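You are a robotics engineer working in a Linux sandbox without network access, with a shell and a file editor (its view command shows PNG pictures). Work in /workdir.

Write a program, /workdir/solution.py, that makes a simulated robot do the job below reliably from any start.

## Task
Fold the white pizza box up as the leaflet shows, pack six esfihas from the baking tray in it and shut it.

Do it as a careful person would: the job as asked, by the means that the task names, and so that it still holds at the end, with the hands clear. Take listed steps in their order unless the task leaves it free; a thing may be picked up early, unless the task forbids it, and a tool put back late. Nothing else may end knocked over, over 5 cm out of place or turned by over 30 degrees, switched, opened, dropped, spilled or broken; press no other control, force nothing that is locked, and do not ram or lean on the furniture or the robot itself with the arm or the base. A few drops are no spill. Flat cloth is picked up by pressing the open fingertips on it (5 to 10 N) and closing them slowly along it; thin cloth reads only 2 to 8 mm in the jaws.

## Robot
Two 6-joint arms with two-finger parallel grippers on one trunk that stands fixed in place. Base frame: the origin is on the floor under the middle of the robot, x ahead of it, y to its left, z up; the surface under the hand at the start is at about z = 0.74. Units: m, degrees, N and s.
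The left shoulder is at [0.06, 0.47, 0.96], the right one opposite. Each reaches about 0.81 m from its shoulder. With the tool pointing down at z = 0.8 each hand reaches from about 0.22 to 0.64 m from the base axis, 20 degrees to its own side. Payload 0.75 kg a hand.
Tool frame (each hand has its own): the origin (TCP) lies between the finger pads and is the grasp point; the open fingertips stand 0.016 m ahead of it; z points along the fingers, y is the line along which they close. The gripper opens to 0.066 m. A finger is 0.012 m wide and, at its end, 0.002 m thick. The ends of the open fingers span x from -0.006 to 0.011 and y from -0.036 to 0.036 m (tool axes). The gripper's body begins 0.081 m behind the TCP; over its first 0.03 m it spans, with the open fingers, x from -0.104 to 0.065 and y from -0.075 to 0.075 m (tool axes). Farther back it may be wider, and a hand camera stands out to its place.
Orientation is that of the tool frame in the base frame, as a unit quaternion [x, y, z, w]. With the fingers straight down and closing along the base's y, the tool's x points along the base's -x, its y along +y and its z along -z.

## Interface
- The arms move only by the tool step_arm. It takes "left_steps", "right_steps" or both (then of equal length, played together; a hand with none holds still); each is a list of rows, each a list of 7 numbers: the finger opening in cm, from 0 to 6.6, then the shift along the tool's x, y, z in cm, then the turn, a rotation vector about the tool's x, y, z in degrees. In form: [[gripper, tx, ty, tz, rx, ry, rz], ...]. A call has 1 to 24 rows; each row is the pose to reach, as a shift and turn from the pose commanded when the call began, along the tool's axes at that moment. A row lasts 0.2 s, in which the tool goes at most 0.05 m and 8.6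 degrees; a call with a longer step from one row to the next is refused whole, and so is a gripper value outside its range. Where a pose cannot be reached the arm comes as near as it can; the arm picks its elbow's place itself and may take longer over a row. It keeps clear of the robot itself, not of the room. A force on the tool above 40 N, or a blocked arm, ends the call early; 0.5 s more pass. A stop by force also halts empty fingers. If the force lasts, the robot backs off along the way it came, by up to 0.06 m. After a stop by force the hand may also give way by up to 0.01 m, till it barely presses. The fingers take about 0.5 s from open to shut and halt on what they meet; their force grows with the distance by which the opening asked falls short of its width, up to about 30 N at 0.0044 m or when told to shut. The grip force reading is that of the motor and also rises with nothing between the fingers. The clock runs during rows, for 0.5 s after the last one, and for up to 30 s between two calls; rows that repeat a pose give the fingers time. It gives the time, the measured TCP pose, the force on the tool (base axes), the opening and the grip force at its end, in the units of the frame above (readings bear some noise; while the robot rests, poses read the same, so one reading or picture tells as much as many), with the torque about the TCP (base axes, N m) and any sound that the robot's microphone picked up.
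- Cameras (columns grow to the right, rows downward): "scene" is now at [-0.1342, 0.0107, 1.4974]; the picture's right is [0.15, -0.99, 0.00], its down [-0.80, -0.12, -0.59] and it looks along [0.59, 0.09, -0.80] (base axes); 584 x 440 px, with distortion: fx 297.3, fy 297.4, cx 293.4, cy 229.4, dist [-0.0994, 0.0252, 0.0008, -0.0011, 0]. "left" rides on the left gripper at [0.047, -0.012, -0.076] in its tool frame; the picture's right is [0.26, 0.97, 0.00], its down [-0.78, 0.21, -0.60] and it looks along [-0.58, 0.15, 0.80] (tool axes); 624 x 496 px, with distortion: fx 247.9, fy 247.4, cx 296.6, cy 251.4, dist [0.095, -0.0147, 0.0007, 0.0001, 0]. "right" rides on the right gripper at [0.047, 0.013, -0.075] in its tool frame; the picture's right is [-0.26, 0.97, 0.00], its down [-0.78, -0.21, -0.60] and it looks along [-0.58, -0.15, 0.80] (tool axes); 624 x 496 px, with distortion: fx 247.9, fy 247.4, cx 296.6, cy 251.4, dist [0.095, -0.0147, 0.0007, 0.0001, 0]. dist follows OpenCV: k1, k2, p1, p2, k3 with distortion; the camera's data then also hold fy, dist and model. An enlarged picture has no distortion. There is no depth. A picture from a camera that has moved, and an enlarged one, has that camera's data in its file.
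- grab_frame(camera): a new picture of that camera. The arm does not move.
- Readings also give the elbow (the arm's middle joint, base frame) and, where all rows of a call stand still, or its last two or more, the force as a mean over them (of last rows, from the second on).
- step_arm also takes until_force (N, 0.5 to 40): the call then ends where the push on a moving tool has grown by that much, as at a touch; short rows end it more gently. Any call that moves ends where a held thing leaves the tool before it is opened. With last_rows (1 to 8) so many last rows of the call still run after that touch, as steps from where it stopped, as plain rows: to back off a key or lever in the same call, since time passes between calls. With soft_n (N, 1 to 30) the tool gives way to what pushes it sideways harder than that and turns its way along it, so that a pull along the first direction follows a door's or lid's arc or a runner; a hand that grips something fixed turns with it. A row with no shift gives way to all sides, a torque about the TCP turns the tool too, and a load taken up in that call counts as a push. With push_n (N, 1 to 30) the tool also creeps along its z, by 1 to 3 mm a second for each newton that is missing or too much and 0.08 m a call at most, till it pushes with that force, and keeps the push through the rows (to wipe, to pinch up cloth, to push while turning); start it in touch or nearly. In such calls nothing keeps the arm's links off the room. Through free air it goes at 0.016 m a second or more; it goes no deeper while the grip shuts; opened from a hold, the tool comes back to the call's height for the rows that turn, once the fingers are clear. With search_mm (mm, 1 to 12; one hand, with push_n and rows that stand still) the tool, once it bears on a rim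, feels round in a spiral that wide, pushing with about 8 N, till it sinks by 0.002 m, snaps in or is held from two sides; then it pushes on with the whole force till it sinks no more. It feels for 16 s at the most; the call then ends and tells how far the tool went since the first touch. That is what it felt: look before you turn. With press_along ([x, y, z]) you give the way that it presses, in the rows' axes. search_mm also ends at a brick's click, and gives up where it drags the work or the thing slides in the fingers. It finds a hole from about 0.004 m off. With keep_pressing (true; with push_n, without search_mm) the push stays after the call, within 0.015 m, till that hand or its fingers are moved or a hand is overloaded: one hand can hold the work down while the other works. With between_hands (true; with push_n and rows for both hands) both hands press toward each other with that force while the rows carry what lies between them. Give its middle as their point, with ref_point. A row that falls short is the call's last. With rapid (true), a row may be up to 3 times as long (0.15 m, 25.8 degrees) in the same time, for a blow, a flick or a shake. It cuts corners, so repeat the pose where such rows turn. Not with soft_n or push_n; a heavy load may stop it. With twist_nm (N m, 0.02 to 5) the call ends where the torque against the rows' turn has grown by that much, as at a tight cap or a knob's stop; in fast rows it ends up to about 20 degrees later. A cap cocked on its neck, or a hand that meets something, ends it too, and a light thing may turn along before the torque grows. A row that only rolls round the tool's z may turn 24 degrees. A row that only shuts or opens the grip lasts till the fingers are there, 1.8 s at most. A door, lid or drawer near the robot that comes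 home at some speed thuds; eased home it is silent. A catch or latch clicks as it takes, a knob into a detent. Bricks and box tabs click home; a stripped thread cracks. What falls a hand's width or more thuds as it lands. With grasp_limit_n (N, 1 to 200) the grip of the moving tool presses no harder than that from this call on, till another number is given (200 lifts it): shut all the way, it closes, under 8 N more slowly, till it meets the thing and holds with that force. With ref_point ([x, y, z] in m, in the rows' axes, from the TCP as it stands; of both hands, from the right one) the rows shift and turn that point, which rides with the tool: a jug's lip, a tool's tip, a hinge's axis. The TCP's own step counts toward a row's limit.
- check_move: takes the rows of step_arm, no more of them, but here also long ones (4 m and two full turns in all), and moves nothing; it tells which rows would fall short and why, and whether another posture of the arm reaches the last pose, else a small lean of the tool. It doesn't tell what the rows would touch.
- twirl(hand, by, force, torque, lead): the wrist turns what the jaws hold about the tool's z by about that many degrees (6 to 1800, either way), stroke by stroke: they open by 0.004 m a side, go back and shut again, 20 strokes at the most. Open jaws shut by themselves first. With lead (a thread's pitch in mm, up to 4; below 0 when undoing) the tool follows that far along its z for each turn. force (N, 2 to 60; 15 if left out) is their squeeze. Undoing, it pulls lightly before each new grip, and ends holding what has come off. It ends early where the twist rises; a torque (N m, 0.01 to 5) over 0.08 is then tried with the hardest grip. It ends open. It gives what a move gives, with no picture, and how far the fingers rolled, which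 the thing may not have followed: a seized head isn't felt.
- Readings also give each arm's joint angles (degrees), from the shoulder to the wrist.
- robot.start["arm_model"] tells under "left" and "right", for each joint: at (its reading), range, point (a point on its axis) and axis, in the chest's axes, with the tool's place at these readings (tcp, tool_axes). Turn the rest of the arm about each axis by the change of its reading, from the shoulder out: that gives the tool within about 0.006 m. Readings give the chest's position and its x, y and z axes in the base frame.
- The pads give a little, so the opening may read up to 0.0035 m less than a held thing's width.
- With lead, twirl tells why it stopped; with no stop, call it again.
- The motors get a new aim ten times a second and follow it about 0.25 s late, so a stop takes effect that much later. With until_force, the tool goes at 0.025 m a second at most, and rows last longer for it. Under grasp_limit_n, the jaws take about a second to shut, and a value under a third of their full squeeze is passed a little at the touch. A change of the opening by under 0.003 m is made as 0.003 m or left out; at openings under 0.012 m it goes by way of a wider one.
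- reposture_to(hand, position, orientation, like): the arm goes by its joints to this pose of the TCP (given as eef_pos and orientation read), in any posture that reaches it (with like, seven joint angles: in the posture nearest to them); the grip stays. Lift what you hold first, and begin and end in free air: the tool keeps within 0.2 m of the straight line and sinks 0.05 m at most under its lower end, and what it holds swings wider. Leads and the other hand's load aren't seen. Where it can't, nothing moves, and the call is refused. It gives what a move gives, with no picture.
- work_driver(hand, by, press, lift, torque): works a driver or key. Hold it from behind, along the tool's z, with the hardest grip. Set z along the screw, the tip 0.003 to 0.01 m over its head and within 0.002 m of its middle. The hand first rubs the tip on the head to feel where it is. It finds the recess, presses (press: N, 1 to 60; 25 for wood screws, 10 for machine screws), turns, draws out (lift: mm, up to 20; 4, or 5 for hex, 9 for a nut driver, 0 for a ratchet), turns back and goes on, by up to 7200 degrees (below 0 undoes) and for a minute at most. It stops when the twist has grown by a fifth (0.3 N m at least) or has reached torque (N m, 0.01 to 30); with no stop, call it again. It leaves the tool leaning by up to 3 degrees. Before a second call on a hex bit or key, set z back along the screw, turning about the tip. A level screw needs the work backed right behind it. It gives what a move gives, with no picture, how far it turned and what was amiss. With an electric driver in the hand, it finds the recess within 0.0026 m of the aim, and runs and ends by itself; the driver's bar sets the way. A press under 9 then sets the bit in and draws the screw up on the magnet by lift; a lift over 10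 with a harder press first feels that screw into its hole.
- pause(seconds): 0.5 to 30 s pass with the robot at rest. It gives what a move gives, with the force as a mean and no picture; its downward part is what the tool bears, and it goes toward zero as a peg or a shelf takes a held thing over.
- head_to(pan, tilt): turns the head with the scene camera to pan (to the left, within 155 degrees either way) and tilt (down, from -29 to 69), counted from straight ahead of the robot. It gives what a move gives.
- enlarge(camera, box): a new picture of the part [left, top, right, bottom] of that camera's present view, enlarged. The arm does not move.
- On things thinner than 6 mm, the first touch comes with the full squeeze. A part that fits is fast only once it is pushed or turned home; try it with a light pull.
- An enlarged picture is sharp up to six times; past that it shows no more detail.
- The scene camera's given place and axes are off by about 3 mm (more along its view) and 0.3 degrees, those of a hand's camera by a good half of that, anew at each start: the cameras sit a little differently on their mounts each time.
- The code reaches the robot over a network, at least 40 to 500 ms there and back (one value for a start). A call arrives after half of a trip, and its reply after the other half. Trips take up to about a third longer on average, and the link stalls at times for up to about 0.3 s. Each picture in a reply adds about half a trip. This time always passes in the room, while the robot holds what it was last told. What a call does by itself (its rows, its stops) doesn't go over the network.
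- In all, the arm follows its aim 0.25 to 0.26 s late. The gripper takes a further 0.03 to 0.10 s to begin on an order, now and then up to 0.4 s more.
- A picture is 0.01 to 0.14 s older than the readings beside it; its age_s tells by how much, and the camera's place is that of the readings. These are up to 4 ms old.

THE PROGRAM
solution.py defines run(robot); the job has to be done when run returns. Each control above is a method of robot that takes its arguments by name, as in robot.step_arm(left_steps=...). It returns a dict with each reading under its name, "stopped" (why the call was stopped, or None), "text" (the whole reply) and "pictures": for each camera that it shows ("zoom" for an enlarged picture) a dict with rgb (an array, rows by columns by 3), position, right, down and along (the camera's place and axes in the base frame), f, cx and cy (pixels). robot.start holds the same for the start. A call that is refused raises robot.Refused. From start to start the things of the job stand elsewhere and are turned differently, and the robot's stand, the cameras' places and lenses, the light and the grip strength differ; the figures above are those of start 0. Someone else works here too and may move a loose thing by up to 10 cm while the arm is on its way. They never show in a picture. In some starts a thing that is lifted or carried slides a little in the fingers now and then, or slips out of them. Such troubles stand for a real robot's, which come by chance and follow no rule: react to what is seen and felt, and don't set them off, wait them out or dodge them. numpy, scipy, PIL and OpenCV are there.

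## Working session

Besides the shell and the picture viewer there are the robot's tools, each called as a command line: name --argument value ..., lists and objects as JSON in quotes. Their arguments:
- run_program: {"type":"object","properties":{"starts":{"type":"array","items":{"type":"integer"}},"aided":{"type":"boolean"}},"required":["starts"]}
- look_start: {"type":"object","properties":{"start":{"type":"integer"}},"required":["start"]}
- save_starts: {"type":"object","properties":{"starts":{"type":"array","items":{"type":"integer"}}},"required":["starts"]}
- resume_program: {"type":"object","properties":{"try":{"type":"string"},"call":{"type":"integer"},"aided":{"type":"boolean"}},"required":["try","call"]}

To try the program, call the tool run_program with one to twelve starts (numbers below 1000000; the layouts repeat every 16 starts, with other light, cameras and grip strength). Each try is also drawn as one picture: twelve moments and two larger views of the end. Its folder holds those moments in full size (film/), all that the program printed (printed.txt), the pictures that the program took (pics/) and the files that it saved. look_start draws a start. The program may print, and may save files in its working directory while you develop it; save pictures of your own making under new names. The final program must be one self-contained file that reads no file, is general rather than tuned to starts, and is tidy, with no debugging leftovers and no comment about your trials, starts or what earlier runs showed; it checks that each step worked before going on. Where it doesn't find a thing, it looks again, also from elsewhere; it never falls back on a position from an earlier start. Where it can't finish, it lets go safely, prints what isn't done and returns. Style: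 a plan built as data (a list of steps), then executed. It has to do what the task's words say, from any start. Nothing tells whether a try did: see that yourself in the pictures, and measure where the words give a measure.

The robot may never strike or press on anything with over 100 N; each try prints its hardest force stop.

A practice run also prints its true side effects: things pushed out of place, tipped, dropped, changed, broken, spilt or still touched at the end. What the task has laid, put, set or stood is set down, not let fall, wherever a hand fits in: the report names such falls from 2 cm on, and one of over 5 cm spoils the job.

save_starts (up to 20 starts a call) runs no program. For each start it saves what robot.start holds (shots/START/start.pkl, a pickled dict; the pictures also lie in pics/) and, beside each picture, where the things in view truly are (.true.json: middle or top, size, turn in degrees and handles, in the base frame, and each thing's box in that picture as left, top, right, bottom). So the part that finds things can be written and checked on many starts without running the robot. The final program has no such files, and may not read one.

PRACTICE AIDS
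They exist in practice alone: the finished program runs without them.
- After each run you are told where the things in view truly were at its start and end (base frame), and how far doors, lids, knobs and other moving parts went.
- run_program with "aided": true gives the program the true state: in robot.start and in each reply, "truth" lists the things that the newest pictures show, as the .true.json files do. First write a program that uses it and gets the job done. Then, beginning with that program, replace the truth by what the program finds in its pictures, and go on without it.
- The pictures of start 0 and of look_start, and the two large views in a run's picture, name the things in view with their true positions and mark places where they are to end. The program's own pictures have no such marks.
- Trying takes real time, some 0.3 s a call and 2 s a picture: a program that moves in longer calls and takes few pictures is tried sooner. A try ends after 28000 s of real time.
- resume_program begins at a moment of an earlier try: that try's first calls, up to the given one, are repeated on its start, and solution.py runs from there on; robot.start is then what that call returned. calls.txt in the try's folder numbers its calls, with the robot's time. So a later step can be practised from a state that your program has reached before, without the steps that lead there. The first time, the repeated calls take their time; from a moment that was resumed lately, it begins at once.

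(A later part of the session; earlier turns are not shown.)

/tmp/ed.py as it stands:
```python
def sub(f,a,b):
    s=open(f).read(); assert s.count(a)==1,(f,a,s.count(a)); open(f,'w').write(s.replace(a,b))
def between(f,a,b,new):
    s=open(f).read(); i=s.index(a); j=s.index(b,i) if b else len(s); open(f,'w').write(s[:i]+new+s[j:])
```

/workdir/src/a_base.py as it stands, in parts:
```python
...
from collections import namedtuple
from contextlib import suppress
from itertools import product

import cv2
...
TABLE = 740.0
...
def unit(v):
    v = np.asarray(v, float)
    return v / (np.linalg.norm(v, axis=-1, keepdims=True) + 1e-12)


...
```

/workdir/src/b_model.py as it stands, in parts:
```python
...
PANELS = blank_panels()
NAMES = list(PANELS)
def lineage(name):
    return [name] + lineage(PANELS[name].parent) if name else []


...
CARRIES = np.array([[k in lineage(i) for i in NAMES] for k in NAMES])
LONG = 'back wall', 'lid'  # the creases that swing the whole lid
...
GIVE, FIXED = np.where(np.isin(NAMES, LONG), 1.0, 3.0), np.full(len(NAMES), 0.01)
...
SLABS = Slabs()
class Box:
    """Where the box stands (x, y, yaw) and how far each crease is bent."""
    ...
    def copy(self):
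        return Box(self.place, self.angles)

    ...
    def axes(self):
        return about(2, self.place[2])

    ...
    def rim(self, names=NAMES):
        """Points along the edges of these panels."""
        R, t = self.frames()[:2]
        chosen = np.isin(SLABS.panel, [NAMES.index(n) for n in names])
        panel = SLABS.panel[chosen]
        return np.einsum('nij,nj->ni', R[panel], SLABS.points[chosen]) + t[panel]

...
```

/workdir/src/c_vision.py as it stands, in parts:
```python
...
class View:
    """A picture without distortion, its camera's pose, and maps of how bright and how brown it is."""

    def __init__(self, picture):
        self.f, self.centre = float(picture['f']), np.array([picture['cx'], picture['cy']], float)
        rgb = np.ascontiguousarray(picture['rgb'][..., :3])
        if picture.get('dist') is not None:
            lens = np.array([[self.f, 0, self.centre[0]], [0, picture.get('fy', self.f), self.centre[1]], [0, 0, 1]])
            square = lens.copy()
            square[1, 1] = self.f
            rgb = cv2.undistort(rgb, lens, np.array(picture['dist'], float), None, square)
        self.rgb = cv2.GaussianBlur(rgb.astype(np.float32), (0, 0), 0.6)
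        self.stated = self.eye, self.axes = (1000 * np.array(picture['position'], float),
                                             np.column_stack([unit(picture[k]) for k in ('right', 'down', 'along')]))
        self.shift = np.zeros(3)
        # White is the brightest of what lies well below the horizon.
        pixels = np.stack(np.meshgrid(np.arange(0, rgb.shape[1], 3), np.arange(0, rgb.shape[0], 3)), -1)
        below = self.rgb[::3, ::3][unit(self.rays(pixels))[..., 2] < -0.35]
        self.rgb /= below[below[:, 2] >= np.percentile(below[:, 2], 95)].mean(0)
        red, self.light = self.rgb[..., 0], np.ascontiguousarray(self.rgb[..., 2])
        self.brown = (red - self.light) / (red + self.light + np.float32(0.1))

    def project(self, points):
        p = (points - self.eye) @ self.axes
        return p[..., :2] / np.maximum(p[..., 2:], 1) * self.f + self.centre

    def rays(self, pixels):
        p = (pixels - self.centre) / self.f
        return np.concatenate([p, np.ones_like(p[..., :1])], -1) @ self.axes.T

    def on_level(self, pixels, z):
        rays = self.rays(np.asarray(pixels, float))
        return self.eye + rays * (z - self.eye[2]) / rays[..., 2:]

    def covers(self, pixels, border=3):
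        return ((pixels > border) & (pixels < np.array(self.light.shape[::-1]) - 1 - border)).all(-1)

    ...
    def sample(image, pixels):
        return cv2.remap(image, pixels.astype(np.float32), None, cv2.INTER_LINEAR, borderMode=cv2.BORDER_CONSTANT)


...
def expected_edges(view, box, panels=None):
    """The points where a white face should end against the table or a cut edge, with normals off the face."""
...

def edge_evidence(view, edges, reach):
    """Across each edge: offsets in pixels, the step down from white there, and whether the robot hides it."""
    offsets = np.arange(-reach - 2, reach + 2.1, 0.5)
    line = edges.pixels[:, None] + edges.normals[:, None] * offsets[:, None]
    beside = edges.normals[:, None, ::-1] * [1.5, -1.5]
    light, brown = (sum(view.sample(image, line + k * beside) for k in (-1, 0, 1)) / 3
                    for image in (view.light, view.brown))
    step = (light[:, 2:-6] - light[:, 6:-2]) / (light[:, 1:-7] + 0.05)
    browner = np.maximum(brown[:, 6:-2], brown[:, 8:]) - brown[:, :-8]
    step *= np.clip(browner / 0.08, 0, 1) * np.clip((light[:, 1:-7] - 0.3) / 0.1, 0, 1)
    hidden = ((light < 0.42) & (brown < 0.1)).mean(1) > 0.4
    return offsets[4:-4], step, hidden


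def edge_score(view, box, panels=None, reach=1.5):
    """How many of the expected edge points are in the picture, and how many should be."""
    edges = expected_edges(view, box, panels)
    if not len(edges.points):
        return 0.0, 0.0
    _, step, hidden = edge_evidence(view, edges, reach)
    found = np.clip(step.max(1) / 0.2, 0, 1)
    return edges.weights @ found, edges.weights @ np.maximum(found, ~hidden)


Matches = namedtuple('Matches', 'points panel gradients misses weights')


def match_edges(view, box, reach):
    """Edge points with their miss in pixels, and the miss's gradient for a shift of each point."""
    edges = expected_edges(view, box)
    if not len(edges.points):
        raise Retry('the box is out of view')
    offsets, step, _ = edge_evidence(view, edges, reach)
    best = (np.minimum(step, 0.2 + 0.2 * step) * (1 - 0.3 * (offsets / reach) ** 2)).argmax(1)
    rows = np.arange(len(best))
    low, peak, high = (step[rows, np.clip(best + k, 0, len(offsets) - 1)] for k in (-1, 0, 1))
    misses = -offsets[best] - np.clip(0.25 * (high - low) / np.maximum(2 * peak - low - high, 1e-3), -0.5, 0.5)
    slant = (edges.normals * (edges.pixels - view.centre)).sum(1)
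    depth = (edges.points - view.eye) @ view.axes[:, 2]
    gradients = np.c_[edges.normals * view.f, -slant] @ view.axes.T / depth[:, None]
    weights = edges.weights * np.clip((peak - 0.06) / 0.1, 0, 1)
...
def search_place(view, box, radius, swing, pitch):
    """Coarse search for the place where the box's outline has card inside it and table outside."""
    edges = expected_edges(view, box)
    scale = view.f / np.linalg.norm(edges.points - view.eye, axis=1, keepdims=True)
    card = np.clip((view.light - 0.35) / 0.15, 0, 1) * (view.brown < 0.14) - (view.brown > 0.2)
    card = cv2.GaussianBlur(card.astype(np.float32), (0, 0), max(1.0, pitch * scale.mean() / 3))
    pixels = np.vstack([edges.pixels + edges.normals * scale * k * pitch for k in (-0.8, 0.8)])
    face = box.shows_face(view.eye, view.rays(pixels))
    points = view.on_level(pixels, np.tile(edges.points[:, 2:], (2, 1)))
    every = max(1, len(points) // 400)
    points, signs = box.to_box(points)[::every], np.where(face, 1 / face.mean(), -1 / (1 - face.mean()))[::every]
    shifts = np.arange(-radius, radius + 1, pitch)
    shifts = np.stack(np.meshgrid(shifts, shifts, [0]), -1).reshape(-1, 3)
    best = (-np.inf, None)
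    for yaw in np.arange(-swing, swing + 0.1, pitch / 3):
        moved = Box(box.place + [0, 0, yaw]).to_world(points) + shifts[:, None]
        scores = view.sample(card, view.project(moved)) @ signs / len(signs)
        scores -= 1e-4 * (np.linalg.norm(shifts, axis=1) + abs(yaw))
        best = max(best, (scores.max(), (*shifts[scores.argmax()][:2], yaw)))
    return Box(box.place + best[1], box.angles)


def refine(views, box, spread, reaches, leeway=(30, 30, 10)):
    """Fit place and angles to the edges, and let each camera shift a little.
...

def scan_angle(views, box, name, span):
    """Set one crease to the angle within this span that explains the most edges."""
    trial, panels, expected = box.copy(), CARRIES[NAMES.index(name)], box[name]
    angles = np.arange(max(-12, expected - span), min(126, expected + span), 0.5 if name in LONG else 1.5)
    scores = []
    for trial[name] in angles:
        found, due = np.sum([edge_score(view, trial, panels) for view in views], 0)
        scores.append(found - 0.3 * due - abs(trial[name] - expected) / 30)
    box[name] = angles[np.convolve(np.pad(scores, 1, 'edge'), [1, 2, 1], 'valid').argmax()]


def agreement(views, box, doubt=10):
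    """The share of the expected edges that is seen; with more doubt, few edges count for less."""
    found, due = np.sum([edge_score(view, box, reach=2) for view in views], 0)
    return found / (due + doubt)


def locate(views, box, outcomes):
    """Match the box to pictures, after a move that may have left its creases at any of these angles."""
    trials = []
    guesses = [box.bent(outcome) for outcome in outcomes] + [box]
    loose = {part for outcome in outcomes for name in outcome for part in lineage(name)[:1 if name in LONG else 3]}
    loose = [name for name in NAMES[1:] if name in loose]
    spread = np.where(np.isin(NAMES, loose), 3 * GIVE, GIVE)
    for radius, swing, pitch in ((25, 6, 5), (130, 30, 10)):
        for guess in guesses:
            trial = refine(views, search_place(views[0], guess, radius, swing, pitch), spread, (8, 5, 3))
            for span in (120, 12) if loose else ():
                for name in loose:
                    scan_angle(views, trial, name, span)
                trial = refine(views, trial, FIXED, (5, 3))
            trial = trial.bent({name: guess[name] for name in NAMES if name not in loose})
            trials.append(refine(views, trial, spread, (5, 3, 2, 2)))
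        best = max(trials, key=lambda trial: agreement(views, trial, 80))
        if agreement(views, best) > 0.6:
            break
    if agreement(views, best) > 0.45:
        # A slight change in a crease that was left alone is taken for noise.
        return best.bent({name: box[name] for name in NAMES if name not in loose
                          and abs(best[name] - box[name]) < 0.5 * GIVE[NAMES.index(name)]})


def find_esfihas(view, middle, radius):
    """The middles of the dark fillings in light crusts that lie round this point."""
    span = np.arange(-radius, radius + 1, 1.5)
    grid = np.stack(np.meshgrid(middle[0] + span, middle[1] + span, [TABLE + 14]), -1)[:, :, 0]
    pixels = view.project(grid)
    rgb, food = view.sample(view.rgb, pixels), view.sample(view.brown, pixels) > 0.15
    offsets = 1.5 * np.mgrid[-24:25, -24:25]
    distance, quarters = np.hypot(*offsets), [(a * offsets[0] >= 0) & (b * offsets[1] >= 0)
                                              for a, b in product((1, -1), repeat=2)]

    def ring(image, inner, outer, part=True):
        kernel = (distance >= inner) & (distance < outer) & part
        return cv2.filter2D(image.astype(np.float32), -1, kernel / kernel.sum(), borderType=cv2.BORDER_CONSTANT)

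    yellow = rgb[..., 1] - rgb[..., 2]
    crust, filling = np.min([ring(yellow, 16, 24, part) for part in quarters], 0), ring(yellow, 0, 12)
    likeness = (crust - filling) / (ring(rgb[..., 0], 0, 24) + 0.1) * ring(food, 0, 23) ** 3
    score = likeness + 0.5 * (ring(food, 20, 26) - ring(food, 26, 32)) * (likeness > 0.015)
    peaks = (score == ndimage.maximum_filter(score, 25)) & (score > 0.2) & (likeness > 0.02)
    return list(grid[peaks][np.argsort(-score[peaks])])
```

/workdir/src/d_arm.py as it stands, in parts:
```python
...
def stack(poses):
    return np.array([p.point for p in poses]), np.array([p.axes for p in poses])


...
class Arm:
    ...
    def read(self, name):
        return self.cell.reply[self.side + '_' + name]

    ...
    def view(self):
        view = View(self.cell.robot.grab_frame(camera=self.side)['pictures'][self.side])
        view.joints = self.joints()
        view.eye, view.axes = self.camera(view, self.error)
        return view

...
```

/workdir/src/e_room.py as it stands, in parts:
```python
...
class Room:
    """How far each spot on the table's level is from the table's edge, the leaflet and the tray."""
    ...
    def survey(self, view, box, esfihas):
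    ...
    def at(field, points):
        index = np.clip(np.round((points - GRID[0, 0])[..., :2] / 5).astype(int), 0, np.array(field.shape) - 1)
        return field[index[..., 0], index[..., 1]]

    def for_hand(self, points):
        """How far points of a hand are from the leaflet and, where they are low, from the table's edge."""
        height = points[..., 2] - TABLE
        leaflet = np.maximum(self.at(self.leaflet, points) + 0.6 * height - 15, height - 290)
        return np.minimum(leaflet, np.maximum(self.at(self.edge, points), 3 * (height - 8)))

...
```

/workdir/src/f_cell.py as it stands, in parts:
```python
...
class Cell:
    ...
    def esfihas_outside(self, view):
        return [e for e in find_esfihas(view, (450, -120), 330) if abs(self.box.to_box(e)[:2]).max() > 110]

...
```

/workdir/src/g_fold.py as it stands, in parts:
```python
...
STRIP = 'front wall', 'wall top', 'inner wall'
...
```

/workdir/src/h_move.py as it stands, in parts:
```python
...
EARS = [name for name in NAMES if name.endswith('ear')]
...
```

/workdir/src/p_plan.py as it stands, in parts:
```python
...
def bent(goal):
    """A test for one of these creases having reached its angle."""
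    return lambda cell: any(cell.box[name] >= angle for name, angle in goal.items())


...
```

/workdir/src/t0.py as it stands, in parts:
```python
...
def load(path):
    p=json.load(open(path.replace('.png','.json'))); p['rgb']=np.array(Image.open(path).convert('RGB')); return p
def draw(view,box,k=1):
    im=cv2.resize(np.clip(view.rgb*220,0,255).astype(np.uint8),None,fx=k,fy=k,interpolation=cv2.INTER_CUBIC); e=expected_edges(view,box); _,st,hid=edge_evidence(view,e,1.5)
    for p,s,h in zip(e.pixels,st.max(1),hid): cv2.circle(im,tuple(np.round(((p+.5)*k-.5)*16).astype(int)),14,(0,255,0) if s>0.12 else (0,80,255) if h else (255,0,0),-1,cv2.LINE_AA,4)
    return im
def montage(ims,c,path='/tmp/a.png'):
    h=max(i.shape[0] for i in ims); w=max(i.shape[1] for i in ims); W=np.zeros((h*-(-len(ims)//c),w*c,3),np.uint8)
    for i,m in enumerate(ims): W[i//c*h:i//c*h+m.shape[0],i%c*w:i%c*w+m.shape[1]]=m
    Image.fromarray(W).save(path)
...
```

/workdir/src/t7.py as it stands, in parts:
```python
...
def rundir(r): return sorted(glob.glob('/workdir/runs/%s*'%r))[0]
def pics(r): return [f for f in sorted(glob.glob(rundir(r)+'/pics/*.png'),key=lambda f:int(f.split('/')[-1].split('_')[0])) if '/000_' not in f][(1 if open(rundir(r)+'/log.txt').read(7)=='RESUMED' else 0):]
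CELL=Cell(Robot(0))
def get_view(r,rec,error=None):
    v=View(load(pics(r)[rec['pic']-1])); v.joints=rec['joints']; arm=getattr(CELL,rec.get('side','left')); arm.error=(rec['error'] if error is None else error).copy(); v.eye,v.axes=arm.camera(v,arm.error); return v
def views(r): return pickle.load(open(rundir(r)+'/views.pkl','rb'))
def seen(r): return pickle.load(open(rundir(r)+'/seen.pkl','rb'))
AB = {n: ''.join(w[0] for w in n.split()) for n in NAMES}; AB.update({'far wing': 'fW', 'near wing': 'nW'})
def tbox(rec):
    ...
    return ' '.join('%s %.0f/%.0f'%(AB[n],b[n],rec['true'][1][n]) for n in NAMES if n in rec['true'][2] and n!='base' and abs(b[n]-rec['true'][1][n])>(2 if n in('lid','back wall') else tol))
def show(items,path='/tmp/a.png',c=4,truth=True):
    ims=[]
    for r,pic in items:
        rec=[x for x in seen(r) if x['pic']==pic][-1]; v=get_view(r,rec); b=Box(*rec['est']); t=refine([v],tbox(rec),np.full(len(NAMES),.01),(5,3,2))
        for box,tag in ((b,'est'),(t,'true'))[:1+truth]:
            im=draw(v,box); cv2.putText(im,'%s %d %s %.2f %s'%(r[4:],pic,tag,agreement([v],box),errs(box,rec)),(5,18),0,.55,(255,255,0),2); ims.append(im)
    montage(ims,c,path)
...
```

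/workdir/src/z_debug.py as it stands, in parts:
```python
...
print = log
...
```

```bash
cd /workdir; cp -r src src_bak_0750; cd src; cat > ev.py <<'EOF'
# offline evaluation of locate on recorded looks:  python ev.py RUN... 
exec(open('/workdir/src/t7.py').read())
import os
def setroom(r):
    f=sorted(glob.glob(rundir(r)+'/overview*.pkl'),key=lambda f:int(f.split('overview')[-1][:-4]))[0]
    CELL.room=Room(); pic=pickle.load(open(f,'rb')); v=View(pic,CELL.room); s=seen(r)[0]
    CELL.box=refine([v],Box(s['prior'][0]),FIXED,(8,5,3)); CELL.room.survey(v,CELL.box,CELL.esfihas_outside(v))
def cases(r):
    setroom(r); V={x['pic']:x for x in views(r)}; last=0; before={}
    for rec in seen(r):
        ps=[p for p in range(last+1,rec['pic']+1) if p in V]; last=rec['pic']
        old=before; before=rec['true'][1]
        if rec['tag']!='LOOK' or not ps or rec['true'][0] is None: continue
        ps=[p for p in ps if V[p]['side']=='left'][-(2 if rec['outcomes'] else 1):]
        if ps: yield rec,[V[p] for p in ps]
def slope_errs(b,rec):
    T=rec['true'][1]; F=rec['true'][2]; out=[]
    for n in NAMES[1:]:
        if n in F and n not in STRIP[1:] and abs(b[n]-T[n])>(3 if n in LONG else 6): out.append('%s %.0f/%.0f'%(AB[n],b[n],T[n]))
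    if all(n in F for n in STRIP):
        t=sum(T[n] for n in STRIP)
        if abs(b[STRIP]-t)>7: out.append('slope %.0f/%.0f'%(b[STRIP],t))
        if abs(b['inner wall']-T['inner wall'])>14: out.append('iw %.0f/%.0f'%(b['inner wall'],T['inner wall']))
    d=b.place-rec['true'][0]
    if 'base' in F and (abs(d)>[5.5,5.5,1.5]).any(): out.append('d %s'%d)
    return ' '.join(out)
if __name__=='__main__':
  for r in sys.argv[1:]:
    n=bad=0; T=0; A=[]
    for rec,recs in cases(r):
        vs=[get_view(r,x) for x in recs]; t=time.time(); prior=Box(*rec['prior'])
        outs=rec['outcomes']
        b=locate(vs,prior,outs); T+=time.time()-t; n+=1
        e=slope_errs(b,rec) if b else 'NONE'
        if b: A.append(agreement(vs,b))
        if e: bad+=1; print(' ',r[4:],rec['pic'],[AB[k] for k in (outs[0] if outs else [])][-3:],b and '%.2f'%agreement(vs,b),e,'| was',slope_errs(Box(*rec['est']),rec))
    print(r,'looks',n,'bad',bad,'time %.0f'%T,'agreement',np.percentile(A,[0,10,50]).round(2).tolist())
EOF
cat > ev.sh <<'EOF'
cd /workdir/src; a=("$@"); h=$(( (${#a[@]}+1)/2 )); OMP_NUM_THREADS=1 python ev.py "${a[@]:0:h}" > /tmp/o1 2>&1 & OMP_NUM_THREADS=1 python ev.py "${a[@]:h}" > /tmp/o2 2>&1; wait; cat /tmp/o1 /tmp/o2 | cut -c1-170
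EOF
python - <<'EOF'
exec(open('/tmp/ed.py').read())
f='/workdir/src/a_base.py'
sub(f,"from contextlib import suppress\n","from contextlib import suppress\nfrom functools import cached_property\n")
f='/workdir/src/c_vision.py'
sub(f,"""    def __init__(self, picture):
""","""    def __init__(self, picture, room):
""")
sub(f,"        self.shift = np.zeros(3)\n","        self.room, self.shift = room, np.zeros(3)\n")
sub(f,"""        pixels = np.stack(np.meshgrid(np.arange(0, rgb.shape[1], 3), np.arange(0, rgb.shape[0], 3)), -1)
        below = self.rgb[::3, ::3][unit(self.rays(pixels))[..., 2] < -0.35]
""","""        self.coarse = np.stack(np.meshgrid(np.arange(0, rgb.shape[1], 3), np.arange(0, rgb.shape[0], 3)), -1)
        below = self.rgb[::3, ::3][unit(self.rays(self.coarse))[..., 2] < -0.35]
""")
sub(f,"""    def covers(self, pixels""","""    def on_table(self, pixels):
        \"\"\"Whether these pixels would show the bare table if the box were not there.\"\"\"
        return self.room.is_bare(self.on_level(pixels, TABLE)) & (self.rays(pixels)[..., 2] < 0)

    @cached_property
    def card(self):
        \"\"\"A map that is 1 where there must be card, -1 where there is none, and 0 where it cannot be told.\"\"\"
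        bare = cv2.resize(self.on_table(self.coarse).astype(np.float32), self.light.shape[::-1])
        return bare * np.clip((self.light - 0.35) / 0.15, 0, 1) * (self.brown < 0.1) - (self.brown > 0.15)

    @cached_property
    def solid(self):
        \"\"\"The same map at the coarse pixels, without its thin parts.\"\"\"
        kernel = np.ones((5, 5))
        return (cv2.erode(self.card, kernel).clip(0) + cv2.dilate(self.card, kernel).clip(-1, 0))[::3, ::3]

    def covers(self, pixels""")
between(f,"def edge_evidence","Matches = ",'''def edge_evidence(view, edges, reach):
    """Across each edge: offsets in pixels, the step from card to brown there, and whether the robot hides it."""
    offsets = np.arange(-reach - 2, reach + 2.1, 0.5)
    line = edges.pixels[:, None] + edges.normals[:, None] * offsets[:, None]
    beside = edges.normals[:, None, ::-1] * [1.5, -1.5]
    light, brown = (sum(view.sample(image, line + k * beside) for k in (-1, 0, 1)) / 3
                    for image in (view.light, view.brown))
    inside, browner = light[:, 1:-7], np.maximum(brown[:, 6:-2], brown[:, 8:]) - brown[:, :-8]
    lit = (light[:, 2:-6] - light[:, 6:-2]) / (inside + 0.05) * np.clip(browner / 0.08, 0, 1)
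    shaded = 1.5 * (brown[:, 6:-2] - brown[:, 2:-6]) * (brown[:, :-8] < 0.1) * (inside < 0.55)
    step = np.maximum(lit * np.clip((inside - 0.3) / 0.1, 0, 1), shaded * np.clip((inside - 0.15) / 0.1, 0, 1))
    hidden = ((light < 0.3) & (brown < 0.1)).mean(1) > 0.4
    return offsets[4:-4], step, hidden


def edge_tally(view, box, panels=None):
    """For each panel, how many of its expected edge points are in the picture, and how many should be."""
    edges = expected_edges(view, box, panels)
    if not len(edges.points):
        return np.zeros((2, len(NAMES)))
    _, step, hidden = edge_evidence(view, edges, 2)
    found = np.clip(step.max(1) / 0.2, 0, 1)
    due = np.maximum(found, ~hidden & view.on_table(edges.pixels))
    return np.array([np.bincount(edges.panel, edges.weights * count, len(NAMES)) for count in (found, due)])


def covered(view, box):
    """How well the box's silhouette covers card and keeps off the table, in squares of an edge point's length."""
    points, mask = box.rim(), np.zeros(view.solid.shape, np.uint8)
    ahead = (points - view.eye) @ view.axes[:, 2] > 30
    pixels = np.round(view.project(points) / 3).astype(np.int32)
    for panel in np.unique(SLABS.panel[ahead]):
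        cv2.fillConvexPoly(mask, cv2.convexHull(pixels[ahead & (SLABS.panel == panel)]), 1)
    return view.solid[mask > 0].sum() * (3 * (view.eye[2] - TABLE) / view.f / 6) ** 2


def merit(views, box, panels=None):
    """How well the box explains the pictures."""
    return sum(edge_tally(view, box, panels).sum(1) @ (1, -0.3) + AREA * covered(view, box) for view in views)


AREA = 0.7
''')
sub(f,"""    card = np.clip((view.light - 0.35) / 0.15, 0, 1) * (view.brown < 0.14) - (view.brown > 0.2)
    card = cv2.GaussianBlur(card.astype(np.float32), (0, 0), max(1.0, pitch * scale.mean() / 3))
""","""    card = cv2.GaussianBlur(view.card, (0, 0), max(1.0, pitch * scale.mean() / 3))
""")
between(f,"def scan_angle","def find_esfihas",'''def scan_angle(views, box, name, span):
    """Set one crease to the angle within this span that explains the pictures best."""
    trial, panels, expected = box.copy(), CARRIES[NAMES.index(name)], box[name]
    angles = np.arange(max(-12, expected - span), min(126, expected + span), 1 if name in LONG else 3)
    scores = [merit(views, trial, panels) - min(4, abs(trial[name] - expected) / 5) for trial[name] in angles]
    box[name] = angles[np.argmax(scores)]


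def agreement(views, box):
    """The share of the expected edges that is seen."""
    found, due = sum(edge_tally(view, box) for view in views).sum(1)
    return found / (due + 10)


def rescan(views, box, names):
    """The box with these creases searched through their whole range."""
    trial, loose = box.copy(), np.isin(NAMES, names)
    for span in (120, 12):
        for name in names:
            scan_angle(views, trial, name, span)
        trial = refine(views, trial, np.where(loose, GIVE, FIXED), (5, 3))
    return refine(views, trial, np.where(loose, 3 * GIVE, GIVE), (5, 3, 2, 2))


def with_parents(names):
    """These creases and those that they hang on, from the base outward."""
    parts = {part for name in names for part in lineage(name)[:1 if name in LONG else 3]}
    return [name for name in NAMES[1:] if name in parts]


def locate(views, box, outcomes):
    """Match the box to pictures, after a move that may have left its creases at any of these angles."""
    guesses = [box.bent(outcome) for outcome in outcomes] + [box]
    loose = with_parents(name for outcome in outcomes for name in outcome)
    spread, trials = np.where(np.isin(NAMES, loose), 2 * GIVE, GIVE), []

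    def worth(trial):
        return merit(views, trial) - min(np.minimum(abs(trial.angles - guess.angles) / 4, 5).sum() for guess in guesses)

    for radius, swing, pitch in ((25, 6, 5), (130, 30, 10)):
        for guess in guesses:
            trials.append(refine(views, search_place(views[0], guess, radius, swing, pitch), spread, (8, 5, 3, 2, 2)))
        best = max(trials, key=worth)
        if loose:
            best = max(best, rescan(views, best, loose), key=worth)
        found, due = sum(edge_tally(view, best) for view in views)
        doubtful = with_parents(np.array(NAMES)[due - 2 * found > 6])
        if doubtful:
            best = max(best, rescan(views, best, doubtful), key=worth)
        trials = [best]
        if agreement(views, best) > 0.65:
            break
    if agreement(views, best) > 0.5:
        # A slight change in a crease that was left alone is taken for noise.
        return best.bent({name: box[name] for name in NAMES if name not in loose
                          and abs(best[name] - box[name]) < 0.5 * GIVE[NAMES.index(name)]})


''')
f='/workdir/src/e_room.py'
sub(f,"    def for_hand(","""    def is_bare(self, points):
        return np.min([self.at(field, points) for field in (self.edge, self.leaflet, self.tray)], 0) > 0

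    def for_hand(""")
sub('/workdir/src/t7.py',"View(load(pics(r)[rec['pic']-1]))","View(load(pics(r)[rec['pic']-1]),CELL.room)")
EOF
grep -n "View(\|edge_score" *.py | grep -v "^t[0-9]"; time bash ev.sh 105_start0 105_start2 105_start3 105_start10 105_start4 105_start7 105_start8 105_start14
```

```text
d_arm.py:308:        view = View(self.cell.robot.grab_frame(camera=self.side)['pictures'][self.side])
ev.py:6:    CELL.room=Room(); pic=pickle.load(open(f,'rb')); v=View(pic,CELL.room); s=seen(r)[0]
f_cell.py:34:        return View(self.robot.grab_frame(camera='scene')['pictures']['scene'])
f_cell.py:121:        return View(self.robot.enlarge(camera='scene', box=part.ravel().tolist())['pictures']['zoom'])
f_cell.py:146:        gain = np.subtract(edge_score(view, moved, reach=2), edge_score(view, stayed, reach=2)) @ (1, -0.3)
x_cal.py:9:        p=self.cell.robot.grab_frame(camera=self.side)['pictures'][self.side]; v=View(p); v.joints=self.joints(); self.place_camera(v); rec.append((self.side,p,v.joints)); return v
  start0 22 ['fs'] None NONE | was ns -6/0 fs 63/72 fbe 16/6 d [-8.6 -5.5 -0.1]
  start0 64 ['fbe'] 0.91 ffe 59/75 | was 
  start0 67 ['fbe'] 0.89 ffe 64/75 | was 
  start0 84 [] 0.53 slope 64/79 d [ 1.1 10.4  0.1] | was slope 62/79
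  start0 85 [] 0.79 slope 62/79 | was slope 62/79
  start0 87 [] 0.73 fw 57/48 slope 72/79 | was slope 62/79
  start0 92 ['fw', 'wt', 'iw'] 0.78 slope 280/268 | was slope 281/268
  start0 113 [] None NONE | was 
  start0 119 [] None NONE | was 
  start0 125 [] None NONE | was 
  start0 131 [] None NONE | was 
105_start0 looks 49 bad 11 time 46 agreement [0.53, 0.73, 0.8]
  start2 23 ['fs'] 0.78 fs 59/71 d [-9.6 -9.8  0.1] | was fbe 17/7
  start2 42 ['ns'] 0.86 nbe 17/9 | was nbe 17/9
  start2 83 ['fw', 'wt', 'iw'] 0.85 slope 283/268 | was slope 237/268 iw 121/99
  start2 90 [] 0.83 fs 37/91 d [-24.   -2.3   0.1] | was d [-27.   -2.2   0.5]
  start2 101 [] 0.89 fw 95/89 | was 
105_start2 looks 50 bad 5 time 32 agreement [0.77, 0.81, 0.87]
  start3 15 [] 0.92 fbe 18/24 | was fbe 18/24
  start3 48 ['ns'] 0.90 nfe 15/6 | was nfe 15/6
  start3 67 ['fbe'] 0.89 ffe 58/76 | was 
  start3 70 ['fbe'] 0.90 ffe 59/76 | was 
  start3 85 ['fw', 'wt', 'iw'] 0.82 iw 21/4 | was iw 27/4
  start3 88 ['fw', 'wt', 'iw'] 0.82 slope 230/268 | was nfe 83/90 slope 239/268 iw 122/99
  start3 100 ['fW'] None NONE | was 
105_start3 looks 49 bad 7 time 42 agreement [0.74, 0.78, 0.88]
  start10 22 ['fs'] 0.81 fs 63/70 fbe 16/6 d [-3.2 -6.8 -0.7] | was fs 54/70 fbe 14/6 d [-3.1 -5.8 -1.3]
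  start10 24 [] 0.64 fs 56/70 fbe 14/6 d [-8.6 -2.6 -0.9] | was fs 54/70 fbe 14/6 d [-8.8 -4.4 -0.9]
  start10 25 [] 0.80 fs 59/70 fbe 14/6 | was fs 54/70 fbe 14/6
  start10 27 [] 0.71 fs 54/70 fbe 14/6 d [-5.9 -4.2 -0.9] | was fs 54/70 fbe 14/6 d [-6.4 -3.7 -0.9]
  start10 28 [] 0.73 fs 57/70 fbe 14/6 | was fs 57/70 fbe 14/6
  start10 31 ['fs'] 0.76 fs 64/73 fbe 14/4 | was fs 48/73 fbe 14/4 d [-5.  -8.8 -0.3]
  start10 33 [] 0.61 fs 48/73 fbe 14/4 d [-12.7  -9.5  -0. ] | was fs 48/73 fbe 14/4 d [-10.2  -8.4  -0.1]
  start10 34 [] 0.82 fs -11/73 fbe 14/4 | was fs 48/73 fbe 14/4
  start10 36 [] 0.62 fs 48/73 fbe 14/4 d [-12.3  -7.3   0.9] | was fs 48/73 fbe 14/4 d [-12.2  -7.4   0.9]
  start10 37 [] 0.83 fs -10/73 fbe 14/4 | was fs 48/73 fbe 14/4 d [-8.6  0.2  2.4]
  start10 39 [] 0.62 fs 48/73 fbe 14/4 d [-15.4   0.1  -0.1] | was fs 48/73 fbe 14/4 d [-15.6   0.8  -0.1]
  start10 40 [] 0.75 ns -16/0 fs 51/73 fbe 14/4 d [-7.8 -2.8  2. ] | was fs 48/73 fbe 14/4 d [-9.  -0.1  2.4]
  start10 42 [] 0.62 fs 48/73 fbe 14/4 d [-15.4   2.9  -0.2] | was fs 48/73 fbe 14/4 d [-7.4  0.   2.5]
105_start10 looks 18 bad 13 time 9 agreement [0.61, 0.62, 0.74]
  start4 88 ['fw', 'wt', 'iw'] 0.66 fw 44/28 fbe -14/82 d [-5.6 -7.8  0.5] | was fw 43/28 d [-6.5 -6.9  0.4]
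  start4 90 [] 0.78 fw 40/28 | was fw 39/28
  start4 91 [] 0.86 fw 39/28 | was fw 39/28
  start4 93 [] 0.79 fw 37/28 | was fw 37/28
  start4 97 [] 0.71 slope 59/68 | was slope 59/68
  start4 102 ['fw', 'wt', 'iw'] 0.74 nfe 74/82 ffe 71/80 iw 58/23 | was fw 54/46 nfe 89/82 iw 2/23 d [-4.  -5.9 -0.1]
  start4 105 ['fw', 'wt', 'iw'] 0.84 iw 3/23 | was iw 3/23
  start4 107 [] 0.79 iw 3/23 | was iw 3/23
  start4 110 ['fw', 'wt', 'iw'] 0.82 iw 2/23 | was nfe 89/82 iw 2/23
  start4 113 ['fw', 'wt', 'iw'] 0.80 iw 2/23 | was iw 2/23
  start4 116 ['fw', 'wt', 'iw'] 0.81 fw 58/46 nfe 88/82 fbe 75/81 iw 3/23 d [-3.2 -8.6 -0. ] | was fw 61/46 nfe 91/82 ffe 86/80 iw 3/23 d [-3.5 -9.4 -0. ]
  start4 118 [] 0.66 fw 61/45 nfe 98/81 ffe 86/79 fbe 67/81 iw 3/23 d [ -0.8 -10.7   0.1] | was fw 61/45 nfe 91/81 ffe 86/79 iw 3/23
  start4 121 ['fw', 'wt', 'iw'] 0.82 iw 3/23 | was fw 58/46 nfe 99/82 iw 3/23 d [-3.1 -8.7 -0. ]
  start4 124 ['fw', 'wt', 'iw'] 0.81 iw 2/23 | was iw 2/23
  start4 126 [] 0.80 iw 2/23 | was iw 2/23
  start4 129 ['fw', 'wt', 'iw'] 0.81 iw 2/23 | was fw 59/46 nfe 91/82 iw 3/23 d [-2.9 -9.   0.1]
105_start4 looks 42 bad 16 time 46 agreement [0.66, 0.75, 0.85]
  start7 21 [] 0.90 ffe 16/24 | was ffe 16/24
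  start7 33 ['fs'] 0.60 fs 56/72 slope -7/3 d [-13.4  -7.9   0.1] | was fs 56/72 ffe 25/7 d [-13.6  -4.9   0.1]
  start7 35 [] 0.77 fs 56/72 ffe 25/7 d [-8.1 -5.4  2.8] | was fs 56/72 ffe 25/7 d [-8.2 -5.9  2.9]
  start7 36 [] 0.90 fs 59/72 ffe 25/7 d [-5.4 -2.6  1.6] | was fs 59/72 ffe 25/7 d [-5.2 -3.7  1.7]
  start7 39 ['fs'] 0.63 ns 7/0 fs 37/74 ffe 25/7 d [-10.3  -1.4   0.6] | was ffe 25/7
  start7 41 [] 0.86 ffe 25/7 | was ffe 25/7
  start7 60 ['ns'] 0.78 ns 60/72 nfe 17/7 nbe 6/-1 | was nfe 18/7
105_start7 looks 53 bad 7 time 40 agreement [0.6, 0.81, 0.89]
  start8 25 ['fs'] 0.64 fw -7/0 bw 3/-0 fs 35/71 ffe 69/-1 fbe 23/7 slope -7/0 d [  0.1 -15.2  -0.2] | was fbe 23/7
  start8 42 ['ns'] 0.86 nfe 15/7 | was nfe 18/7
  start8 84 ['fw', 'wt', 'iw'] 0.87 slope 235/268 iw 115/99 | was slope 282/268
  start8 89 ['bw'] 0.90 fw 96/89 | was 
  start8 96 [] 0.65 fW 1/65 d [-22.3   2.8  -0.9] | was fW 1/65 d [-22.3   2.7  -0.9]
  start8 99 [] 0.64 fW -1/65 d [-21.4   2.8  -0.9] | was fW -1/65 d [-21.5   2.8  -0.9]
  start8 104 [] 0.65 fW -1/65 d [-21.9   2.6  -0.9] | was fW -1/65 d [-21.9   2.6  -0.9]
  start8 109 [] 0.64 fW -1/65 d [-21.6   2.7  -0.9] | was fW -1/65 d [-21.6   2.7  -0.9]
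  start8 114 [] 0.64 fW -1/65 d [-21.7   2.8  -0.9] | was fW -1/65 d [-21.7   2.8  -0.9]
  start8 119 [] 0.65 fW -1/65 d [-21.7   2.7  -0.9] | was fW -1/65 d [-21.7   2.7  -0.9]
  start8 124 [] 0.64 fW -1/65 d [-21.8   2.8  -0.9] | was fW -1/65 d [-21.8   2.8  -0.9]
105_start8 looks 45 bad 11 time 36 agreement [0.64, 0.65, 0.84]
  start14 30 ['fs'] 0.67 fs 35/73 ffe 16/4 fbe 45/-1 d [-10.5  -2.5  -0.1] | was fs 39/73 ffe 16/4 d [-9.9 -3.9 -0. ]
  start14 32 [] 0.56 fs 39/73 ffe 16/4 d [-14.4  -6.1  -0.2] | was fs 39/73 ffe 16/4 d [-14.3  -6.4  -0.2]
  start14 33 [] 0.78 bw 31/-0 ns 69/0 fs 39/73 ffe 16/4 d [-11.   -3.8  -0. ] | was fs 39/73 ffe 16/4 d [-10.9  -3.9   0. ]
  start14 35 [] 0.62 nfe -11/1 fs 39/73 ffe 16/4 d [-16.8  -6.9   0.1] | was fs 39/73 ffe 16/4 d [-14.2  -5.8  -0.2]
  start14 36 [] 0.78 bw 30/-0 ns 69/0 fs 39/73 ffe 16/4 d [-10.5  -3.7  -0. ] | was fs 39/73 ffe 16/4 d [-10.4  -3.7   0. ]
  start14 38 [] 0.56 fs 39/73 ffe 16/4 d [-14.2  -6.2  -0.2] | was fs 39/73 ffe 16/4 d [-14.2  -6.4  -0.2]
  start14 39 [] 0.78 bw 30/-0 ns 69/0 fs 39/73 ffe 16/4 d [-10.6  -4.1   0. ] | was fs 39/73 ffe 16/4 d [-10.6  -4.2   0.1]
  start14 41 [] 0.56 fs 39/73 ffe 16/4 d [-14.5  -6.2  -0.2] | was fs 39/73 ffe 16/4 d [-14.5  -6.   -0.2]
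  start14 42 [] 0.78 bw 30/-0 ns 70/0 fs 39/73 ffe 16/4 d [-10.8  -4.2   0. ] | was fs 39/73 ffe 16/4 d [-10.7  -4.3   0. ]
  start14 44 [] 0.56 fs 39/73 ffe 16/4 d [-14.4  -5.7  -0.3] | was fs 39/73 ffe 16/4 d [-14.4  -5.3  -0.3]
  start14 45 [] 0.77 bw 30/-0 ns 69/0 fs 39/73 ffe 16/4 d [-10.8  -3.8  -0. ] | was fs 39/73 ffe 16/4 d [-10.8  -3.8  -0. ]
  start14 47 [] 0.56 fs 39/73 ffe 16/4 d [-14.   -6.6  -0.2] | was fs 39/73 ffe 16/4 d [-14.   -6.5  -0.2]
  start14 48 [] 0.77 bw 31/-0 ns 69/0 fs 39/73 ffe 16/4 d [-10.5  -3.9   0. ] | was fs 39/73 ffe 16/4 d [-10.4  -4.    0. ]
  start14 50 [] 0.56 fs 39/73 ffe 16/4 d [-14.2  -6.1  -0.3] | was fs 39/73 ffe 16/4 d [-14.2  -6.1  -0.3]
  start14 51 [] 0.78 bw 30/-0 ns 69/0 fs 39/73 ffe 16/4 d [-10.7  -3.9   0. ] | was fs 39/73 ffe 16/4 d [-10.6  -4.    0. ]
  start14 53 [] 0.63 nfe -12/1 fs 39/73 ffe 16/4 d [-14.6  -5.8  -0.2] | was fs 39/73 ffe 16/4 d [-14.6  -5.6  -0.3]
  start14 54 [] 0.77 bw 31/-0 ns 69/0 fs 39/73 ffe 16/4 d [-10.4  -3.6   0. ] | was fs 39/73 ffe 16/4 d [-10.3  -3.8   0. ]
105_start14 looks 24 bad 17 time 18 agreement [0.56, 0.56, 0.77]
real	2m28.257s
user	4m40.442s
sys	0m2.362s
```

```bash
cd /workdir/src; python - <<'EOF'
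exec(open('/tmp/ed.py').read())
f='/workdir/src/ev.py'
between(f,"def cases","def slope_errs",'''def cases(r):
    setroom(r); V={x['pic']:x for x in views(r)}; last=0; before={}; keys=set()
    for rec in seen(r):
        ps=[p for p in range(last+1,rec['pic']+1) if p in V]; last=rec['pic']
        old=before; before=rec['true'][1]
        if rec['tag']!='LOOK' or not ps or rec['true'][0] is None: continue
        ps=[p for p in ps if V[p]['side']!='right']; ps=ps[-(2 if rec['outcomes'] else 1)-any(V[p]['side']=='scene' for p in ps):]
        key=(bool(rec['outcomes']),*np.round(V[ps[-1]]['joints']/4),*np.round(rec['true'][0]/3)) if ps else None
        if not ps or key in keys: continue
        keys.add(key); p=Box(*rec['prior']); rec=dict(rec)
        if CLEAN:
            p=p.bent({n:a for n,a in old.items() if abs(p[n]-a)>5})
            if not rec['outcomes'] and abs(p.place-rec['true'][0]).max()<20: p.place=rec['true'][0]+[2,-2,.5]
            rec['outcomes']=[{**{e:min(p[e],6) for e in EARS if PANELS[e].parent in o and o[PANELS[e].parent]==73},**o} for o in rec['outcomes']]
        rec['prior']=(p.place,p.angles)
        yield rec,[V[p] for p in ps]
CLEAN=int(os.environ.get('CLEAN',1))
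def parts(vs,b): return '%.0f/%.0f/%.0f'%(*sum(edge_tally(v,b) for v in vs).sum(1),sum(covered(v,b) for v in vs))
''')
sub(f,"""        if e: bad+=1; print(' ',r[4:],rec['pic'],[AB[k] for k in (outs[0] if outs else [])][-3:],b and '%.2f'%agreement(vs,b),e,'| was',slope_errs(Box(*rec['est']),rec))
""","""        if e:
            bad+=1; m,p=(merit(vs,b),parts(vs,b)) if b else (0,''); vs=[get_view(r,x) for x in recs]; t=refine(vs,tbox(rec),FIXED,(5,3,2,2))
            print(' ',r[4:],rec['pic'],','.join([AB[k] for k in (outs[0] if outs else [])][-3:]),'|',e,'| est',p,'true',parts(vs,t),'gain %.0f'%(merit(vs,t)-m))
""")
EOF
time bash ev.sh 105_start0 105_start2 105_start3 105_start10 105_start4 105_start7 105_start8 105_start14
```

```text
  start0 22 ffe,fbe,fs | NONE | est  true 176/294/2434 gain 1792
  start0 64 fbe | ffe 59/75 | est 281/300/2330 true 278/318/2346 gain 2
  start0 67 fbe | ffe 64/75 | est 287/313/2239 true 295/340/2252 gain 10
  start0 89 fw,wt,iw | fbe 3/85 | est 225/278/955 true 226/322/960 gain -10
  start0 119  | NONE | est  true 40/65/1041 gain 749
  start0 125  | NONE | est  true 40/65/1048 gain 754
105_start0 looks 44 bad 6 time 44 agreement [0.51, 0.72, 0.8]
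  start2 23 ffe,fbe,fs | fs 63/71 d [-7.  -8.1  0.2] | est 239/291/2634 true 237/273/2638 gain 7
  start2 83 fw,wt,iw | slope 283/268 | est 279/318/1247 true 267/311/1253 gain -6
  start2 90  | fs 37/91 d [-24.   -2.3   0.1] | est 105/116/1343 true 105/106/1360 gain 15
  start2 112  | fw 96/89 | est 100/105/1323 true 98/101/1328 gain 3
105_start2 looks 45 bad 4 time 31 agreement [0.77, 0.81, 0.87]
  start3 15  | fbe 18/24 | est 136/139/2533 true 137/140/2534 gain 0
  start3 67 fbe | ffe 58/76 | est 278/301/2178 true 278/320/2195 gain 6
  start3 70 fbe | ffe 59/76 | est 245/261/2214 true 241/268/2190 gain -23
  start3 88 fw,wt,iw | slope 282/268 | est 227/272/1186 true 213/257/1172 gain -19
105_start3 looks 44 bad 4 time 34 agreement [0.74, 0.78, 0.87]
  start10 22 ffe,fbe,fs | ns -6/0 fs 59/70 d [-6.7 -3.7 -0.8] | est 272/319/2921 true 196/288/2931 gain -59
  start10 31 ffe,fbe,fs | fs 48/73 ffe 7/-1 fbe 12/4 d [-5.8 -9.5 -0.4] | est 171/227/2955 true 200/269/2939 gain 5
  start10 44 ffe,fbe,fs | ns -9/0 fs 58/75 d [-11.7 -10.8  -0.2] | est 211/331/2918 true 204/267/2907 gain 4
105_start10 looks 15 bad 3 time 11 agreement [0.62, 0.73, 0.81]
  start4 88 fw,wt,iw | NONE | est  true 280/408/930 gain 809
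  start4 102 fw,wt,iw | nfe 74/82 ffe 71/80 iw 58/23 | est 319/431/1317 true 318/429/1282 gain -26
  start4 116 fw,wt,iw | iw 3/23 | est 401/494/1109 true 360/465/1088 gain -47
105_start4 looks 41 bad 3 time 49 agreement [0.7, 0.78, 0.85]
  start7 21  | ffe 16/24 | est 106/107/1561 true 106/106/1572 gain 7
  start7 33 ffe,fbe,fs | fs 57/72 fbe 9/-1 | est 156/195/1997 true 250/296/2002 gain 67
  start7 39 ffe,fbe,fs | NONE | est  true 251/288/1917 gain 1507
  start7 60 nfe,nbe,ns | ns 60/72 | est 194/252/2128 true 337/386/2167 gain 130
105_start7 looks 53 bad 4 time 46 agreement [0.74, 0.83, 0.89]
  start8 25 ffe,fbe,fs | fs 34/71 ffe 63/-1 fbe 27/7 d [ -1.1 -11.4  -0.7] | est 212/318/2386 true 253/320/2396 gain 47
  start8 81 fw,wt,iw | fbe 1/86 | est 397/438/1677 true 345/418/1682 gain -42
  start8 84 fw,wt,iw | slope 235/268 iw 115/99 | est 289/322/1356 true 255/284/1366 gain -16
  start8 89 bw | fw 96/89 | est 265/283/2173 true 261/283/2204 gain 18
105_start8 looks 33 bad 4 time 27 agreement [0.64, 0.8, 0.86]
105_start14 looks 10 bad 0 time 5 agreement [0.75, 0.75, 0.83]
real	2m16.853s
user	4m21.343s
sys	0m2.207s
```

```bash
cd /workdir/src; cat > /tmp/v.py <<'EOF'
__name__='x'; exec(open('/workdir/src/ev.py').read())
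def paint(v,box):
    im=draw(v,box); points=box.rim(); mask=np.zeros(v.solid.shape,np.uint8)
    ahead = (points - v.eye) @ v.axes[:, 2] > 30; pixels = np.round(v.project(points) / 3).astype(np.int32)
    for panel in np.unique(SLABS.panel[ahead]): cv2.fillConvexPoly(mask, cv2.convexHull(pixels[ahead & (SLABS.panel == panel)]), 1)
    up=lambda m: cv2.resize(m.astype(np.uint8),im.shape[1::-1],interpolation=0)>0
    im[up((mask>0)&(v.solid<-.5))]=(255,0,255); im[up((mask==0)&(v.solid>.5))]=(0,255,255); return im
def both(items,path='/tmp/a.png',crop=None,c=4):
    ims=[]
    for r,pic in items:
        rec,recs=[x for x in cases(r) if x[0]['pic']==pic][0]
        for tag in ('est','true'):
            vs=[get_view(r,x) for x in recs]
            box=(locate(vs,Box(*rec['prior']),rec['outcomes']) or Box(*rec['est'])) if tag=='est' else refine(vs,tbox(rec),FIXED,(5,3,2,2))
            for v in vs:
                im=paint(v,box); im=im[:crop] if crop else im
                cv2.putText(im,'%s %d %s %s %s'%(r[4:],pic,tag,parts([v],box),slope_errs(box,rec)),(5,18),0,.55,(255,255,0),2); ims.append(im)
    montage(ims,c,path)
EOF
cat > /tmp/v1.py <<'EOF'
exec(open('/tmp/v.py').read())
both([('105_start10',22),('105_start7',33),('105_start8',25),('105_start0',22)],crop=380)
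EOF
python /tmp/v1.py
```

```text
(no output)
```

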